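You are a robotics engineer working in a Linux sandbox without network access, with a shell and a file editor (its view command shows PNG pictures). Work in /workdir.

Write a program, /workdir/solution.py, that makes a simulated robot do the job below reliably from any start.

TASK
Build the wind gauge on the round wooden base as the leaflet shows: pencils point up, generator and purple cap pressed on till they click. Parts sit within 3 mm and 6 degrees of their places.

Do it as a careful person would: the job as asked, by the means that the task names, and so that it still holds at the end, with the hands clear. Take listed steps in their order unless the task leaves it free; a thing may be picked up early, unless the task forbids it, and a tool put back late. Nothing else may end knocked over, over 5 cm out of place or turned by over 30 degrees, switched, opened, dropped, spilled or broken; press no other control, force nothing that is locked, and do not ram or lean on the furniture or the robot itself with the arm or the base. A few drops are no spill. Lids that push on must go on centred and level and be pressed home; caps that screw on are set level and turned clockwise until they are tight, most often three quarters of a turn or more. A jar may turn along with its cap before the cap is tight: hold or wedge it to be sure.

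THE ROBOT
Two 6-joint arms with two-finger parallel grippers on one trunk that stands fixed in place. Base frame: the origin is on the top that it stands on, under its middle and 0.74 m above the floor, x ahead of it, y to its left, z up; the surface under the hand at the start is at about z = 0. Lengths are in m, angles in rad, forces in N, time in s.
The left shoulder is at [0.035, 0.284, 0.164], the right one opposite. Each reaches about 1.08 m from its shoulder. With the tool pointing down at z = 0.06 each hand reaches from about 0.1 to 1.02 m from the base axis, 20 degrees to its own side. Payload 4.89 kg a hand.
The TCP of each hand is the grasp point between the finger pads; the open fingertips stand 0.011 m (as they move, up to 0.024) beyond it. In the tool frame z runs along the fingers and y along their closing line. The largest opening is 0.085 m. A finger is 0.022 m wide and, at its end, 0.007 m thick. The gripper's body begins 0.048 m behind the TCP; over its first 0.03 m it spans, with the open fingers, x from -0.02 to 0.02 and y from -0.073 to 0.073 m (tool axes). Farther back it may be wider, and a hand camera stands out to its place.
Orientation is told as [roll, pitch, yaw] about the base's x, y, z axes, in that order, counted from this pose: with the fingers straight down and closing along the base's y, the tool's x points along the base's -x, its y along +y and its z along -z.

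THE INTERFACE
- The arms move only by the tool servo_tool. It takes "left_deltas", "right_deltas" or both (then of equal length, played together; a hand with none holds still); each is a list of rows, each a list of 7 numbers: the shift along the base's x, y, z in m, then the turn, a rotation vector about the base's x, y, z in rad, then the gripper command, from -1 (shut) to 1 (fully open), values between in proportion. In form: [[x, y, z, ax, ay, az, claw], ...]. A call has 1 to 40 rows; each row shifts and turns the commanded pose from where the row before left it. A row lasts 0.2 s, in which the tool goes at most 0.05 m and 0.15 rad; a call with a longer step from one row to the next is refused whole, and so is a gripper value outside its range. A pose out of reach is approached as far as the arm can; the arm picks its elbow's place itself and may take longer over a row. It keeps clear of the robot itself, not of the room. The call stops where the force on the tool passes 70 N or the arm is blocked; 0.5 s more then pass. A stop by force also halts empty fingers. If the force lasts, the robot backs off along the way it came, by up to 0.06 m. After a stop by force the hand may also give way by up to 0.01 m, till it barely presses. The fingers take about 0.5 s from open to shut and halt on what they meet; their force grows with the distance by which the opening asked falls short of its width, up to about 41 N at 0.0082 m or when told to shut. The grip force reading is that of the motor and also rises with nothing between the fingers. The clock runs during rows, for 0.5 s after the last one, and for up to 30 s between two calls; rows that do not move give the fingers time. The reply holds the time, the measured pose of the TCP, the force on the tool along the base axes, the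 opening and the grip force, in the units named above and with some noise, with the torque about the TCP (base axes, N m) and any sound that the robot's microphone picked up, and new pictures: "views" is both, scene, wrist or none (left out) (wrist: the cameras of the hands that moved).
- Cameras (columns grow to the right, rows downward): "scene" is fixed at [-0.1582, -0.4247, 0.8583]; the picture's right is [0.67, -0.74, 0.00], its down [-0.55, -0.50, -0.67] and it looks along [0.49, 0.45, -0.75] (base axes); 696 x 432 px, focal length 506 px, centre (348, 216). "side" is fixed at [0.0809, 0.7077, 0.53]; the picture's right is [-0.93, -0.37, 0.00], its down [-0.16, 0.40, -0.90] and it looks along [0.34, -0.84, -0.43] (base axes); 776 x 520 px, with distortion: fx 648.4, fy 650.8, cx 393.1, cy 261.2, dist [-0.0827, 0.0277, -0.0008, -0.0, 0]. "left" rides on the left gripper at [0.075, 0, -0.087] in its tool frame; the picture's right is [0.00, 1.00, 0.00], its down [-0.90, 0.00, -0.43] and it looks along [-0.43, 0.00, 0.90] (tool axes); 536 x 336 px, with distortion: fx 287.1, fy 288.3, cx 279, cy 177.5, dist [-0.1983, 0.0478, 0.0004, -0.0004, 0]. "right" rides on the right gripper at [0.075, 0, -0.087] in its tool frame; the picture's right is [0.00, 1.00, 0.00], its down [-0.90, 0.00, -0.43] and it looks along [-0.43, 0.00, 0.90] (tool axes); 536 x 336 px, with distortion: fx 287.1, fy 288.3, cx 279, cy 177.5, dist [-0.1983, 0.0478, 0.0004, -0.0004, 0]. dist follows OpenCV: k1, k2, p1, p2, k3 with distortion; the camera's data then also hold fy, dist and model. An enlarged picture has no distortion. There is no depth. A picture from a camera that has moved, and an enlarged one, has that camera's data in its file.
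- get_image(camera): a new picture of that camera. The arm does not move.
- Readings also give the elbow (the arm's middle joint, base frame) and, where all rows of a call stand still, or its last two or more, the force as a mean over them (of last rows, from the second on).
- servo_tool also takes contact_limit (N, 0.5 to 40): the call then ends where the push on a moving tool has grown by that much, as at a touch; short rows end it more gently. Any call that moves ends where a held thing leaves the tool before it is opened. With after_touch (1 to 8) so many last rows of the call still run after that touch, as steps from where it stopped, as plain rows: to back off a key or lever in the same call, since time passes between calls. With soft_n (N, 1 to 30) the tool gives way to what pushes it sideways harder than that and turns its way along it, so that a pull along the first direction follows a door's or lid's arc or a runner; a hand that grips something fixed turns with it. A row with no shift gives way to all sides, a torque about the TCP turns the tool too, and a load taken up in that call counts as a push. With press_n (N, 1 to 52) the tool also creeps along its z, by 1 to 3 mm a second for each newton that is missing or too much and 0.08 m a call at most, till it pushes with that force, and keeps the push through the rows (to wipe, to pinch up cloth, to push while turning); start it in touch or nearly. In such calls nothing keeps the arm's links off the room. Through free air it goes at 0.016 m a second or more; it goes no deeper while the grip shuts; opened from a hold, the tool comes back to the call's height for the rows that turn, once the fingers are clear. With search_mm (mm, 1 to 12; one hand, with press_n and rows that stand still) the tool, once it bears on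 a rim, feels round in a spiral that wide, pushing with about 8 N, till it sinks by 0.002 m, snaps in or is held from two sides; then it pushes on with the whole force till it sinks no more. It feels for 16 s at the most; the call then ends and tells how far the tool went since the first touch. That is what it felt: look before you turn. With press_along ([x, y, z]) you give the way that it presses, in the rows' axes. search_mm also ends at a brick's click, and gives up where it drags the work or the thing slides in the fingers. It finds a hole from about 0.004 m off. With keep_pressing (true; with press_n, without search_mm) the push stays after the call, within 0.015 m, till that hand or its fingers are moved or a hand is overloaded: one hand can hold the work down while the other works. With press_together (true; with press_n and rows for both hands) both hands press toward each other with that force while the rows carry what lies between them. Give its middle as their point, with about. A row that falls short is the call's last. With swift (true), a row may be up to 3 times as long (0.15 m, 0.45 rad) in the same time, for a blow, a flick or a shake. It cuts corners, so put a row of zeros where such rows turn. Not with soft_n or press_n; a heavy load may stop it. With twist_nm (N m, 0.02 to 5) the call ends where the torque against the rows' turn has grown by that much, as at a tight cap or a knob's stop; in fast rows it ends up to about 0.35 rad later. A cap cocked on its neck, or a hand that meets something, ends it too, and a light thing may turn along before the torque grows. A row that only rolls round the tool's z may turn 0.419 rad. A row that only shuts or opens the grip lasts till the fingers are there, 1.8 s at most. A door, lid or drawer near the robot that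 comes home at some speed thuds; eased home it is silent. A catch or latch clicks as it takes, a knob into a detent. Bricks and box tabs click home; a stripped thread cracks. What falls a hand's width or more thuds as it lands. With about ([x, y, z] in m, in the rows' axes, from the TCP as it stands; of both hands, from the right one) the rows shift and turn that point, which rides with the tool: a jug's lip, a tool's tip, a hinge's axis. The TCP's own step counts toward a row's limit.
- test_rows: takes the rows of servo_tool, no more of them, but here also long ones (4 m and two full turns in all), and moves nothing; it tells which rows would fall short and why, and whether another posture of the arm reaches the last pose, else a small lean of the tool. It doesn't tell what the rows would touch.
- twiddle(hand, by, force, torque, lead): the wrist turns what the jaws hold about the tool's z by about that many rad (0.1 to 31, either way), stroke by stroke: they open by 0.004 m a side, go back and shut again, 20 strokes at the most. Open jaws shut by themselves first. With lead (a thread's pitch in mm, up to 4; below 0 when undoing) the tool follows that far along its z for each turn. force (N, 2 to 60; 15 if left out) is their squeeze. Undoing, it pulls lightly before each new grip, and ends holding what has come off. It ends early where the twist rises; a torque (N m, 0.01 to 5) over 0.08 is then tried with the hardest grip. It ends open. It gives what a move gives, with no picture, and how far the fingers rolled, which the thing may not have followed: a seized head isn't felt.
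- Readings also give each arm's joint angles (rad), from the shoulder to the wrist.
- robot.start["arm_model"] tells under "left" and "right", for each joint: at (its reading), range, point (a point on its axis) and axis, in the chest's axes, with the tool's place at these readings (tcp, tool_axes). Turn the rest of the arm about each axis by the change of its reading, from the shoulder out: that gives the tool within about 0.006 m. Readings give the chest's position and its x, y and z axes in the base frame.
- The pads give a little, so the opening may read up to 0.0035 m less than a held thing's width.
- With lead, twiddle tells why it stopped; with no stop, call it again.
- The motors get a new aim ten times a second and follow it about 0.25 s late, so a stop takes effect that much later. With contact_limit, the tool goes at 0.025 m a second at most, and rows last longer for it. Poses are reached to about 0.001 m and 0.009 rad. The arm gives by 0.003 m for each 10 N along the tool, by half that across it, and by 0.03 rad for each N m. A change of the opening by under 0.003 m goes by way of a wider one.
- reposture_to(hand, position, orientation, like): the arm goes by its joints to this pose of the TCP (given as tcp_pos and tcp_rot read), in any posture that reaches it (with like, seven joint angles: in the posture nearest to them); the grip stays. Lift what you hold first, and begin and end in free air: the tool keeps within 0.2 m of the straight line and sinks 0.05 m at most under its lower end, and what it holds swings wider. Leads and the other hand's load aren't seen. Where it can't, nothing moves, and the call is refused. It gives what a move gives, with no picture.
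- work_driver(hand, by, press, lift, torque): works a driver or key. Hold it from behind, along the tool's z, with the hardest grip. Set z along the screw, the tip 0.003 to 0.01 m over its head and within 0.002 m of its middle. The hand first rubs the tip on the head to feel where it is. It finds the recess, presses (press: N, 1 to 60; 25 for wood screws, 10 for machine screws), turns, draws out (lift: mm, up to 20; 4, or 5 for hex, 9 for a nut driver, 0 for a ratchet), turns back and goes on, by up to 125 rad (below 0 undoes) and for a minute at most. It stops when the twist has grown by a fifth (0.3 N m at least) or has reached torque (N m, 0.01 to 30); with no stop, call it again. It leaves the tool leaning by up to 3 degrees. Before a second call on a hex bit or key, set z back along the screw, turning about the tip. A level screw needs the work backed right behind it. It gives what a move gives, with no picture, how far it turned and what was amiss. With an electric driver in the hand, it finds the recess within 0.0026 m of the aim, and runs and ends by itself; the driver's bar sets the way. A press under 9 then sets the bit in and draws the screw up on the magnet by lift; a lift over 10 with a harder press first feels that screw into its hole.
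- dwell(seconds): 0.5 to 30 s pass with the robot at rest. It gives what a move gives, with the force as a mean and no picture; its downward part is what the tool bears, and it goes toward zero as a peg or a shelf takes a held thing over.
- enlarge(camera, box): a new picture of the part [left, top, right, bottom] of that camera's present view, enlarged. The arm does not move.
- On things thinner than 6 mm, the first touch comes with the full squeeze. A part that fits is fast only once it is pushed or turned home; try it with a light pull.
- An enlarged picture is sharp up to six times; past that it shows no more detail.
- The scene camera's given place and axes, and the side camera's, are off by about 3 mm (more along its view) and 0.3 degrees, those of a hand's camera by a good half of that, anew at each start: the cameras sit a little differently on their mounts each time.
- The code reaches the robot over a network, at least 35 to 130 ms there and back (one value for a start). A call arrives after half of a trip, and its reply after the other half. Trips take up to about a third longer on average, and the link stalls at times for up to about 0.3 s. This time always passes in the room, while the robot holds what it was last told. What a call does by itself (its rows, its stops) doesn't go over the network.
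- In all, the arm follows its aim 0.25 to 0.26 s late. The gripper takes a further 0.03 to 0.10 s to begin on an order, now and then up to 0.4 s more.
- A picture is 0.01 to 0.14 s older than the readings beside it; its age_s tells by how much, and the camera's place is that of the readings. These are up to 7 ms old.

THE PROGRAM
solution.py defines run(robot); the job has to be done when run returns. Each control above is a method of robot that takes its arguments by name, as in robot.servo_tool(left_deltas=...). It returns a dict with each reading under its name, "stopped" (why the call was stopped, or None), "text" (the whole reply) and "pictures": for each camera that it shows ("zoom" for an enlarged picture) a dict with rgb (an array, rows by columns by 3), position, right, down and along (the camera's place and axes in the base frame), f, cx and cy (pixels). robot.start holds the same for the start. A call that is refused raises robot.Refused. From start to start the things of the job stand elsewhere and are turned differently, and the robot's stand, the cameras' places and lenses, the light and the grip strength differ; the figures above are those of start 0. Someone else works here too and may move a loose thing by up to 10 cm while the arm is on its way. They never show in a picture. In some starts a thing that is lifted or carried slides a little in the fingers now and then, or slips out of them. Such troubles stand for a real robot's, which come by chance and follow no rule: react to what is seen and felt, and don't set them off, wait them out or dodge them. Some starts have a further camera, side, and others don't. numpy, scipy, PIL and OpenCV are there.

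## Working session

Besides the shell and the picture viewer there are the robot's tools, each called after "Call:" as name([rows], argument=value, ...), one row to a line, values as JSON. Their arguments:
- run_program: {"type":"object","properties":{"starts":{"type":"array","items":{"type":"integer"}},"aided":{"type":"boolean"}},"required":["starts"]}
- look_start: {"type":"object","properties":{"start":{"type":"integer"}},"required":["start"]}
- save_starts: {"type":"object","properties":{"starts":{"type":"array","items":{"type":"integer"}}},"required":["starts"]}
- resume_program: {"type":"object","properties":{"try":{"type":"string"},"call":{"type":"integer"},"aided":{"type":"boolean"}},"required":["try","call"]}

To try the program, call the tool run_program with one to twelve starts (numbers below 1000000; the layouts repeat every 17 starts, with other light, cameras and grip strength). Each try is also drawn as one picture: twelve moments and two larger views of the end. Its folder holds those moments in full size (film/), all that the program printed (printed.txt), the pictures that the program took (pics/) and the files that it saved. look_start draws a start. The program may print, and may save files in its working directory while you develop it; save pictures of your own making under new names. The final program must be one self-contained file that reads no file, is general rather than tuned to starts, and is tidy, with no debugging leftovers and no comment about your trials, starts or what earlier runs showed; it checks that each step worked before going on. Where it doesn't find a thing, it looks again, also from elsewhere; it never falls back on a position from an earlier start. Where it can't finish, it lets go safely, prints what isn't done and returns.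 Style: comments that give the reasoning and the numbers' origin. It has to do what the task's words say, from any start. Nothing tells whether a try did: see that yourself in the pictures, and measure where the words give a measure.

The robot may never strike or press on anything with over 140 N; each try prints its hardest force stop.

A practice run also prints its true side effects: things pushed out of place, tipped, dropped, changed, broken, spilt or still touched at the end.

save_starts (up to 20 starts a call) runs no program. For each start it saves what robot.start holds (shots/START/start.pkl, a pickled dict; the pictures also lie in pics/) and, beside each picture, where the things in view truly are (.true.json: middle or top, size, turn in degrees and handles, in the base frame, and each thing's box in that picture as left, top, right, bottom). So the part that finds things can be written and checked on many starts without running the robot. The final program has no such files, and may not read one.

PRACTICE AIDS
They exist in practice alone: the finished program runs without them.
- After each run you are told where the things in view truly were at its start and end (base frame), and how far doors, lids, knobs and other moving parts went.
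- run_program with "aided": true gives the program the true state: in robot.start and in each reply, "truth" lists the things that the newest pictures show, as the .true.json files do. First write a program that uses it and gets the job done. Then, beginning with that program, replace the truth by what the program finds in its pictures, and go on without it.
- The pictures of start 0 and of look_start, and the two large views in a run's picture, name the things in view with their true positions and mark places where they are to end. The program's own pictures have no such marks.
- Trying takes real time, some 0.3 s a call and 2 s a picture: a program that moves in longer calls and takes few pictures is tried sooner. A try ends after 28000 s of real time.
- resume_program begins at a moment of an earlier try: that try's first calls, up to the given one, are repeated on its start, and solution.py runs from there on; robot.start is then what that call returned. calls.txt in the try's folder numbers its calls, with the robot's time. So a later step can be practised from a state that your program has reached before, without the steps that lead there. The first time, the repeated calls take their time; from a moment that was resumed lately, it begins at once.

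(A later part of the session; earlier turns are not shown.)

```bash
cd /workdir; wc -l src/*.py dev/*.py; cat runs/012_start0/log.txt | head -50; ls runs/012_start0
```

```text
    96 src/10_head.py
   193 src/20_shapes.py
   138 src/30_parts.py
   154 src/40_arms.py
   272 src/45_vision.py
    88 src/48_room.py
   318 src/50_rig.py
   212 src/55_grips.py
    98 src/60_eyes.py
   198 src/70_work.py
    21 dev/aid.py
     6 dev/anlog.py
    46 dev/base.py
    46 dev/dimfit.py
    70 dev/harness.py
    37 dev/ld.py
  1767 dev/lib.py
    28 dev/makers.py
    29 dev/meas.py
    14 dev/sheet.py
    18 dev/t_aid.py
    33 dev/t_collect.py
    48 dev/t_ctl.py
  3930 total
   #1 t3.8 l 15r d[-120.72 -232.9  -235.42] c0.04 {} -> [406.3 -37.6 100.2] F[-0.05, -0.04, -0.37] op44.1 
   #4 t11.5 l 29r d[-39.14  -6.57  44.54] c0.04 {} -> [364.7 -43.1 145.3] F[-0.12, 0.01, -0.11] op44.1 
   #7 t16.8 l 17r d[ -1.51  -4.89 115.26] c0.04 {} -> [364.2 -47.7 260.4] F[0.15, -0.07, 0.22] op44.1 
   #10 t26.9 l 40r d[ -70.09  -16.29 -120.49] c0.04 {} -> [294.2 -63.9 140.9] F[-0.1, 0.4, 0.1] op44.1 
   #11 t27.6 l 1r d[0. 0. 0.] c0.04 {} -> [294.2 -63.9 141. ] F[0.19, -0.35, 0.12] op44.1 
   #14 t32.7 l 16r d[-137.64   48.65  150.82] c0.04 {} -> [154.6 -15.5 292.9] F[-0.05, 0.13, 0.35] op44.1 
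   #15 t36.9 r 18r d[  49.55  125.7  -238.23] c0.04 {} -> [388.8 -66.1 113.8] F[0.2, 0.22, 0.02] op44.1 
   #18 t44.6 r 29r d[-21.3   20.53  30.73] c0.04 {} -> [366.6 -44.4 143.9] F[0.07, 0.12, 0.54] op44.1 
   #21 t49.8 r 17r d[ 17.72  23.65 111.54] c0.04 {} -> [385.1 -22.  255.7] F[-0.3, -0.08, 0.22] op44.1 
   #24 t53.7 l 10r d[-82.96 147.27  96.28] c0.04 {} -> [ 74.9 131.4 385.7] F[0.01, 0.19, -0.11] op44.1 
   #25 t60.5 r 31r d[ -91.31   -3.69 -116.  ] c0.04 {} -> [293.9 -24.8 139.8] F[0.01, 0.11, -0.18] op44.1 
cal [0.87 0.86 0.83 0.85 0.79 0.86 0.82 0.8 ] [335.15 -45.    12.23] [array([-1.25, -0.42, -4.69, -0.12,  0.37, -0.2 ]), array([ 0.24,  0.5 , -3.6 ,  0.26,  0.13, -0.29])]
===== pencil 1 call 27 pics 8 real 55 in calls 50
 > inspect
   #28 t67.8 r 10r d[ 86.76  41.75 -14.69] c0.04 {} -> [380.6  17.2 125. ] F[0.0, -0.35, -0.27] op44.1 
   #31 t74.9 r 24r d[-27.91   6.92  -0.38] c0.04 {} -> [351.4  24.4 125. ] F[0.04, -0.08, -0.32] op44.1 
   fit033_1_pencil moved[-2.9  -2.15  0.58 -1.62  2.34 -1.54] at[377.1   67.85  12.58] tilt2.8 sc[0.37 0.74]
Traceback (most recent call last):
  File "solution.py", line 1874, in run
    b.attempt(step)
    ~~~~~~~~~^^^^^^
  File "solution.py", line 1749, in attempt
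    views = self.inspect(part)
  File "solution.py", line 1839, in g
    r=f(s,*a,**k)
  File "solution.py", line 1629, in inspect
    raise Setback(f"the {part.kind.name} is not where it was seen")
<run_path>.Setback: the pencil is not where it was seen
end call 33 pics 10 real 65 in calls 59
calls.txt
ck_27.pkl
film
film.png
fit033_1_pencil.jpg
fit033_1_pencil.pkl
log.txt
pics
printed.txt
solution.py
```

```bash
cd /workdir; cat src/10_head.py src/20_shapes.py src/30_parts.py
```

```text
"""Build the wind gauge of the leaflet with two arms and their hand cameras.

Every part is modelled as a solid. The program finds the parts by matching the solids' edges
to enlarged pictures, plans each grip and path against a model of the room, measures how a
part sits in the fingers, lowers it into place under force control and then checks by eye
that it is where the leaflet wants it. A step that fails is tried again from a new look.

Lengths are in metres, except in the outlines of solids, which are in millimetres.
A pose is a 4 x 4 matrix.
"""
import itertools
from dataclasses import dataclass, replace
from functools import cached_property, lru_cache

import cv2
import numpy as np
from scipy.spatial.transform import Rotation

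MM = 0.001
DEG = np.pi / 180
X, Y, Z = np.eye(3)
HANDS = ("left", "right")


class Setback(Exception):
    """A step did not work out, but may be tried again."""


# --------------------------------------------------------------------------------------------
# Poses

def frame(rotation=np.eye(3), origin=(0, 0, 0)):
    pose = np.eye(4)
    pose[:3, :3], pose[:3, 3] = rotation, origin
    return pose


def shift(x=0.0, y=0.0, z=0.0):
    return frame(origin=(x, y, z))


def turn(axis, angle=1.0):
    return frame(Rotation.from_rotvec(np.multiply(axis, angle)).as_matrix())


def inverse(pose):
    return frame(pose[:3, :3].T, -pose[:3, :3].T @ pose[:3, 3])


def carry(pose, points):
    return np.asarray(points) @ pose[:3, :3].T + pose[:3, 3]


def length(vectors):
    return np.sqrt(np.einsum("...i,...i", vectors, vectors))


def unit(vectors):
    vectors = np.asarray(vectors, float)
    return vectors / np.maximum(length(vectors), 1e-12)[..., None]


def angle_between(a, b):
    return np.arccos(np.clip(unit(a) @ unit(b), -1, 1))


def heading(vector):
    return np.arctan2(vector[1], vector[0])


def swing(a, b):
    """The shortest turn that takes direction a to direction b."""
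    axis = np.cross(a, b)
    if length(axis) < 1e-9:
        axis = np.cross(a, X if abs(unit(a)[0]) < 0.9 else Y)
    return turn(unit(axis), angle_between(a, b))


def difference(start, end):
    """The shift and the rotation vector, both in the base's axes, from one pose to another."""
    twist = Rotation.from_matrix(end[:3, :3] @ start[:3, :3].T).as_rotvec()
    return np.r_[end[:3, 3] - start[:3, 3], twist]


def moved(pose, step):
    """The pose after a shift, or after a step as difference() gives it."""
    rotation = turn(step[3:])[:3, :3] @ pose[:3, :3] if len(step) == 6 else pose[:3, :3]
    return frame(rotation, pose[:3, 3] + step[:3])


def box_distance(offsets, half):
    """Signed distance to boxes of the given half sizes, from offsets to their middles."""
    beyond = np.abs(offsets) - half
    return length(np.maximum(beyond, 0)) + np.minimum(beyond.max(-1), 0)


# --------------------------------------------------------------------------------------------
# Solids

def arc(radius, first, last, centre=(0, 0), step=6):
    """Points on a circle between two angles, in degrees."""
    angles = np.linspace(first, last, int(abs(last - first) / step) + 2) * DEG
    return list(np.add(centre, radius * np.c_[np.cos(angles), np.sin(angles)]))


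def circle(radius, centre=(0, 0)):
    return arc(radius, 0, 360, centre, step=12)[:-1]


def rectangle(x0, x1, y0, y1):
    return [(x0, y0), (x1, y0), (x1, y1), (x0, y1)]


def repeated(points, times):
    """A piece of outline, repeated round the origin."""
    turns = [turn(Z, 2 * np.pi * i / times)[:2, :2] for i in range(times)]
    return [rotation @ point for rotation in turns for point in points]


class Solid:
    """Outlines swept along z over a span (a prism) or, without a span, round z (as on a lathe).

    An outline runs anticlockwise round the material, so clockwise round a hole.
    """
    CELL = 0.1 * MM     # of the map of depths
    SPACING = 1.0 * MM  # of the points on edges and faces
    SHARP = 20 * DEG    # a lesser bend in an outline is part of a curve

    def __init__(self, outlines, span=None, place=np.eye(4)):
        self.outlines = [np.array(outline, float) * MM for outline in outlines]
        self.span = None if span is None else np.array(span) * MM
        self.place, self.unplace = place, inverse(place)
        self.map_depths()
        self.sheets, creases = [], []
        for outline in self.outlines:
            creases += self.sweep_outline(outline)
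        self.creases = self.placed(*map(np.concatenate, zip(*creases)))

    def placed(self, points, *directions):
        return [carry(self.place, points)] + [d @ self.place[:3, :3].T for d in directions]

    def map_depths(self):
        corners = np.concatenate(self.outlines)
        self.low = corners.min(0) - MM
        mask = np.zeros(np.ceil((corners.max(0) + MM - self.low) / self.CELL).astype(int)[::-1],
                        np.uint8)
        cv2.fillPoly(mask, [np.int32((outline - self.low) / self.CELL * 16)
                            for outline in self.outlines], 1, shift=4)
        if self.span is None:  # the axis is no surface
            axis = max(0, round(-self.low[0] / self.CELL))
            mask[:, :axis] = mask[:, axis + 1:axis + 2]
        self.depths = cv2.distanceTransform(mask, cv2.DIST_L2, 5) * self.CELL

    def depth(self, points):
        """How far the points lie inside the solid; zero outside."""
        local = carry(self.unplace, points)
        if self.span is None:
            a, b = np.hypot(local[..., 0], local[..., 1]), local[..., 2]
        else:
            a, b = local[..., 0], local[..., 1]
        rows, columns = self.depths.shape
        depth = self.depths[np.clip((b - self.low[1]) / self.CELL + 0.5, 0, rows - 1).astype(int),
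                            np.clip((a - self.low[0]) / self.CELL + 0.5, 0, columns - 1).astype(int)]
        if self.span is not None:
            ends = np.minimum(local[..., 2] - self.span[0], self.span[1] - local[..., 2])
            depth = np.clip(ends, 0, depth)
        return depth

    def sweep(self, points, normals, count):
        """Points, normals and the sweep's direction, each as an array [point, station, 3]."""
        a, b, na, nb = (v[:, None] + np.zeros(count) for v in (*points.T, *normals.T))
        if self.span is None:
            angles = (np.arange(count) + 0.5) * 2 * np.pi / count
            cos, sin = np.cos(angles) + 0 * a, np.sin(angles) + 0 * a
            swept = (a * cos, a * sin, b), (na * cos, na * sin, nb), (-sin, cos, 0 * a)
        else:
            heights = self.span[0] + (np.arange(count) + 0.5) / count * np.ptp(self.span)
            swept = (a, b, heights + 0 * a), (na, nb, 0 * a), (0 * a, 0 * a, 1 + 0 * a)
        return [np.stack(v, -1) for v in swept]

    def sweep_outline(self, outline):
        """Keep the outline's surface; return its creases as points, normals and tangents."""
        sides = np.roll(outline, -1, 0) - outline
        outward = unit(sides[:, ::-1] * (1, -1))
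        before = np.roll(outward, 1, 0)
        sharp = np.sum(outward * before, 1) < np.cos(self.SHARP)
        counts = np.ceil(length(sides) / self.SPACING - 0.01).astype(int)
        side = np.repeat(np.arange(len(sides)), counts)
        share = np.concatenate([(np.arange(n) + 0.5) / n for n in counts])
        points, normals = outline[side] + share[:, None] * sides[side], outward[side]
        if self.span is None:  # the axis is no surface
            normals[points[:, 0] < 1e-6] = 0
        following = np.roll(side, -1)
        smooth = (following == side) | ~sharp[following]

        def stations(radius):
            way = 2 * np.pi * radius if self.span is None else np.ptp(self.span)
            return int(np.ceil(way / self.SPACING))

        count = max(stations(outline[:, 0].max()), 48 if self.span is None else 1)
        self.sheets.append((*self.placed(*self.sweep(points, normals, count)[:2]), smooth))
        creases = []
        for corner, normal in zip(outline[sharp], unit(outward + before)[sharp]):
            if stations(corner[0]) > 0:
                creases.append([v[0] for v in self.sweep(corner[None], normal[None],
                                                         stations(corner[0]))])
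        for height, facing in zip(() if self.span is None else self.span, (-1, 1)):
            ones = np.ones(len(points))
            creases.append([np.c_[points, height * ones], unit(np.c_[normals, facing * ones]),
                            np.c_[-normals[:, 1], normals[:, 0], 0 * ones]])
        return creases

    def contours(self, eye):
        """Where the curved faces turn away from the eye: points, normals and tangents."""
        found = []
        for points, normals, smooth in self.sheets:
            facing = np.einsum("ijk,ijk->ij", normals, eye - points)
            for axis, allowed in ((0, smooth[:, None]), (1, self.span is None)):
                i, j = np.nonzero((facing * np.roll(facing, -1, axis) < 0) & allowed)
                k, m = (i + 1 - axis) % facing.shape[0], (j + axis) % facing.shape[1]
                share = (facing[i, j] / (facing[i, j] - facing[k, m]))[:, None]
                found.append([v[i, j] + share * (v[k, m] - v[i, j]) for v in (points, normals)])
        points, normals = map(np.concatenate, zip(*found))
        return points, unit(normals), unit(np.cross(normals, eye - points))

    def surface(self):
        """Points and normals all over the solid."""
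        found = [(p.reshape(-1, 3), n.reshape(-1, 3)) for p, n, _ in self.sheets]
        found.append(self.creases[:2])
        if self.span is not None:
            step = round(self.SPACING / self.CELL)
            flat = np.argwhere(self.depths[::step, ::step])[:, ::-1] * self.SPACING + self.low
            for height, facing in zip(self.span, (-1, 1)):
                found.append(self.placed(np.c_[flat, np.full(len(flat), height)],
                                         np.tile(facing * Z, (len(flat), 1))))
        return map(np.concatenate, zip(*found))


class Shape:
    """A union of solids."""

    def __init__(self, *solids):
        self.solids = solids
        points, normals = map(np.concatenate, zip(*(solid.surface() for solid in solids)))
        outside = ~self.holds(points + 0.3 * MM * normals)
        points, normals = points[outside], normals[outside]
        self.low, self.high = points.min(0), points.max(0)
        self.middle, self.half = (self.low + self.high) / 2, (self.high - self.low) / 2
        _, spread = np.unique(np.round(points / (1.5 * MM)), axis=0, return_index=True)
        self.points, self.normals = points[spread], normals[spread]
        creases = [np.concatenate(v) for v in zip(*(solid.creases for solid in solids))]
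        # Where two solids join, a crease of one lies within a face of the other and doesn't show.
        side = np.cross(creases[1], creases[2])
        buried = sum(self.holds(creases[0] + 0.25 * MM * (creases[1] + 2 * sign * side), 0)
                     .astype(int) for sign in (-1, 0, 1))
        self.creases = [v[(buried == 0) | (buried == 2)] for v in creases]

    def holds(self, points, margin=0.15 * MM):
        return np.any([solid.depth(points) > margin for solid in self.solids], 0)

    def hides(self, points, eye):
        """Which of the points the shape hides from the eye, by steps along the lines of sight."""
        ways = unit(eye - points)
        ways[ways == 0] = 1e-12
        ends = (np.stack([self.low, self.high])[:, None] - points) / ways
        enter, leave = np.maximum(ends.min(0).max(1), 0), ends.max(0).min(1)
        counts = np.maximum((leave - enter) / (0.7 * MM), 0).astype(int)
        ray = np.repeat(np.arange(len(points)), counts)
        steps = np.arange(len(ray)) - np.repeat(np.cumsum(counts) - counts, counts) + 0.5
        samples = points[ray] + (enter[ray] + 0.7 * MM * steps)[:, None] * ways[ray]
        return np.bincount(ray, self.holds(samples), len(points)) > 0

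    def edges(self, eye):
        """The edges that show from the eye, as points, normals and tangents."""
        found = [self.creases] + [solid.contours(eye) for solid in self.solids]
        points, normals, tangents = map(np.concatenate, zip(*found))
        shown = length(np.cross(tangents, unit(eye - points))) > 0.35  # not seen end-on
        shown[shown] = ~self.hides((points + 0.1 * MM * normals)[shown], eye)
        return points[shown], normals[shown], tangents[shown]


def lathe(profile, place=np.eye(4)):
    return Solid([profile], None, place)


def prism(outline, z0, z1, place=np.eye(4), holes=()):
    return Solid([outline, *(hole[::-1] for hole in holes)], (z0, z1), place)


# --------------------------------------------------------------------------------------------
# The kit. All sizes were measured in close-ups taken with the hand cameras. In its own frame a
# part stands as it does in the finished gauge, with z up from its underside.

POSTS = repeated([(0, 36)], 3)  # where the three pencils stand
ROUND = 24                      # a round part counts as having this many like sides


class Pinch:
    """Two opposite faces or lines of a part that the pads can close on.

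    The patch that both pads touch is given by its middle and its half sizes across and along
    the way down. The cost says how much worse than the best such a hold is.
    """

    def __init__(self, closing, down, width, middle, across, along, cost=0.0):
        self.pose = frame(np.c_[np.cross(closing, down), closing, down], np.multiply(middle, MM))
        self.width, self.cost = width * MM, cost
        self.spots = MM * np.array([(x, 0, z) for x in np.linspace(-across, across, int(across) + 2)
                                    for z in np.linspace(-along, along, int(4 * along) + 2)])


def side_pinch(width, z0, z1, bearing=90, across=0, cost=0.0):
    """A pinch across a part's axis, between two heights; the bearing is in degrees."""
    return Pinch(turn(Z, bearing * DEG)[:3, 0], -Z, width, (0, 0, (z0 + z1) / 2), across, (z1 - z0) / 2, cost)


class Kind:
    """A sort of thing: its shape, its colours, how often it repeats round z and how it is held."""

    def __init__(self, name, colours, solids, sides=1, pinches=(), reversible=False):
        self.name, self.colours, self.solids = name, colours.split(), solids
        self.sides, self.pinches, self.reversible = sides, pinches, reversible

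    @cached_property
    def shape(self):
        return Shape(*self.solids)

    @cached_property
    def symmetries(self):
        """The turns that leave the thing as it is."""
        turns = [turn(Z, 2 * np.pi * i / self.sides) for i in range(self.sides)]
        over = shift(*self.shape.middle) @ turn(Y, np.pi) @ shift(*-self.shape.middle)
        return np.array(turns + [each @ over for each in turns if self.reversible])

    def aligned(self, pose, like):
        """Among the poses that look like the given one, the nearest to another."""
        poses = pose @ self.symmetries
        pose = poses[np.argmax(np.einsum("nij,ij->n", poses[:, :3, :3], like[:3, :3]))]
        if self.sides == ROUND:
            pose = frame((swing(like[:3, 2], pose[:3, 2]) @ like)[:3, :3], pose[:3, 3])
        return pose


def bevelled(half_width, bevel):
    """The section of a scoop's handle or tab: 14 high, with the lower corners cut."""
    side = [(half_width - bevel, -7), (half_width, bevel - 7), (half_width, 7)]
    return side + [(-x, y) for x, y in side[::-1]]


T_SLOT = [(10, -2.35), (5.4, -2.35), (5.4, -5.4), (0, -5.4), (0, 5.4), (5.4, 5.4), (5.4, 2.35), (10, 2.35)]
ALONG_X = frame(np.c_[Y, Z, X])

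BASE = Kind("base", "wood blue", [
    lathe([(0, 0), (62, 0), (62, 11.4), (61.4, 12), (0, 12)]),
    *(lathe([(4.1, 12), (9, 12), (9, 32), (5.3, 32), (4.1, 30.8)], shift(*post * MM)) for post in POSTS)], 3)
PENCIL = Kind("pencil", "yellow", [
    prism(repeated([(0, 4)], 6), 0, 72), lathe([(0, 72), (3.5, 72), (0.1, 88), (0, 88)])], 6,
    [side_pinch(6.9, 1, 71, 0, across=2), side_pinch(8, 1, 71, cost=1)])
SLEEVE = Kind("sleeve", "green", [
    lathe([(4.3, 1), (5.4, 0), (7.45, 0), (7.45, 40), (5.4, 40), (4.3, 39)])], ROUND,
    [side_pinch(15, 1, 39)], reversible=True)
DECK = Kind("deck", "blue", [
    prism(repeated(arc(10, 0, 180, POSTS[0], 12) + arc(20, 120, 180, step=12), 3), 0, 8,
          holes=[circle(4.5, post) for post in POSTS]),
    lathe([(12.3, 8), (16.3, 8), (16.3, 20), (13.3, 20), (12.3, 19)])], 3,
    [side_pinch(32.6, 9, 19.5, bearing) for bearing in (0, 15, 30, 45)]
    + [Pinch(X, -Z, 20, (0, 28, 4), 8, 3.5, cost=1.5)])
GENERATOR = Kind("generator", "metal", [
    lathe([(0, 0), (11.7, 0), (11.7, 4), (11.9, 4), (11.9, 25.4), (11.3, 26), (5, 26), (5, 27.5), (2, 27.5),
           (2, 61.5), (1, 62.5), (0, 62.5)])], ROUND,
    [side_pinch(24, 1, 25), side_pinch(4, 36, 61, cost=2)])
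HUB = Kind("hub", "orange", [
    prism(repeated([(18, -8.9), (18, 8.9)], 4), 0, 3, holes=[circle(2.25)]),
    prism(repeated([(18, -8.9), *np.add(T_SLOT, (8, 0)), (18, 8.9)], 4), 3, 17, holes=[circle(2.25)])], 4,
    [side_pinch(36, 3, 16.5, across=8), side_pinch(38, 3, 16.5, 45, across=6)])
# A scoop's x points out from the hub, from the back of its tab, and its y out of the bowl's mouth.
SCOOP = Kind("scoop", "white red", [
    prism(bevelled(5, 1.2), 0, 4.8, ALONG_X), prism(bevelled(2, 1.2), 4.8, 37.5, ALONG_X),
    lathe(arc(17, -90, 0) + [(17, 0.5), (16, 0.5)] + arc(16, 0, -90),
          shift(53.5 * MM, 2 * MM) @ turn(X, -90 * DEG))], 1,
    [Pinch(Y, -Z, 4, (23, 0, 0.5), 11, 5.5), Pinch(Z, -Y, 14, (2.4, 0, 0), 2.2, 3.8),
     Pinch(Z, -Y, 14, (21, 0, 0), 12, 1, cost=0.5)]
    + [Pinch(turn(Y, angle * DEG)[:3, 2], -Y, 34, (53.5, 0.5, 0), 2, 2, cost=1) for angle in (-40, -20, 0, 20, 40)])
DISC = Kind("disc", "black", [
    lathe([(2.25, 1.1), (3.4, 0), (16.9, 0), (16.9, 8), (3.4, 8), (2.25, 6.9)])], ROUND,
    [side_pinch(34, 0.5, 7.5), Pinch(Z, -X, 8, (10, 0, 0), 8, 5, cost=1)], reversible=True)
CAP = Kind("cap", "purple", [
    lathe([(2.1, 1), (3.2, 0), (8, 0), *arc(2.5, 0, 90, (5.5, 12.5), 12), (0, 15), (0, 10), (2.1, 10)])], ROUND,
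    [side_pinch(16, 3, 12.5)])
PARTS = {PENCIL: 3, SLEEVE: 3, DECK: 1, GENERATOR: 1, HUB: 1, SCOOP: 4, DISC: 1, CAP: 1}

# The wooden fixtures on the mat, which the fingers have to keep clear of.
HOLDER = Kind("holder", "wood", [lathe([(5.2, 0), (10, 0), (10, 20), (5.2, 20)])], ROUND)
PEG = Kind("peg", "wood", [lathe([(0, 0), (3.3, 0), (3.3, 14.5), (0, 14.5)])], ROUND)
STAND = Kind("stand", "wood", [
    prism(rectangle(0, 42, -10, 10), 0, 14),
    prism([(0, -10), (16, -10), *np.add(T_SLOT, (6, 0)), (16, 10), (0, 10)], 14, 27)])
STOPS = Kind("stops", "wood", [prism(rectangle(-12, 12, -70, -63), 0, 7, turn(Z, angle * DEG))
                               for angle in (0, 120, 240)], 3)


class Thing:
    """A part or a fixture, and where it is believed to be."""

    def __init__(self, kind, pose, colour=None):
        self.kind, self.shape, self.pose = kind, kind.shape, pose
        self.colour = colour or kind.colours[0]

    @property
    def middle(self):
        return carry(self.pose, self.shape.middle)

    @property
    def radius(self):
        return length(self.shape.half)

    def box(self):
        return self.pose @ shift(*self.shape.middle), self.shape.half

    def corners(self, margin=0.0):
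        signs = np.array(list(itertools.product((-1, 1), repeat=3)))
        return carry(self.pose, self.shape.middle + signs * (self.shape.half + margin))

    def points(self):
        return carry(self.pose, self.shape.points)
```

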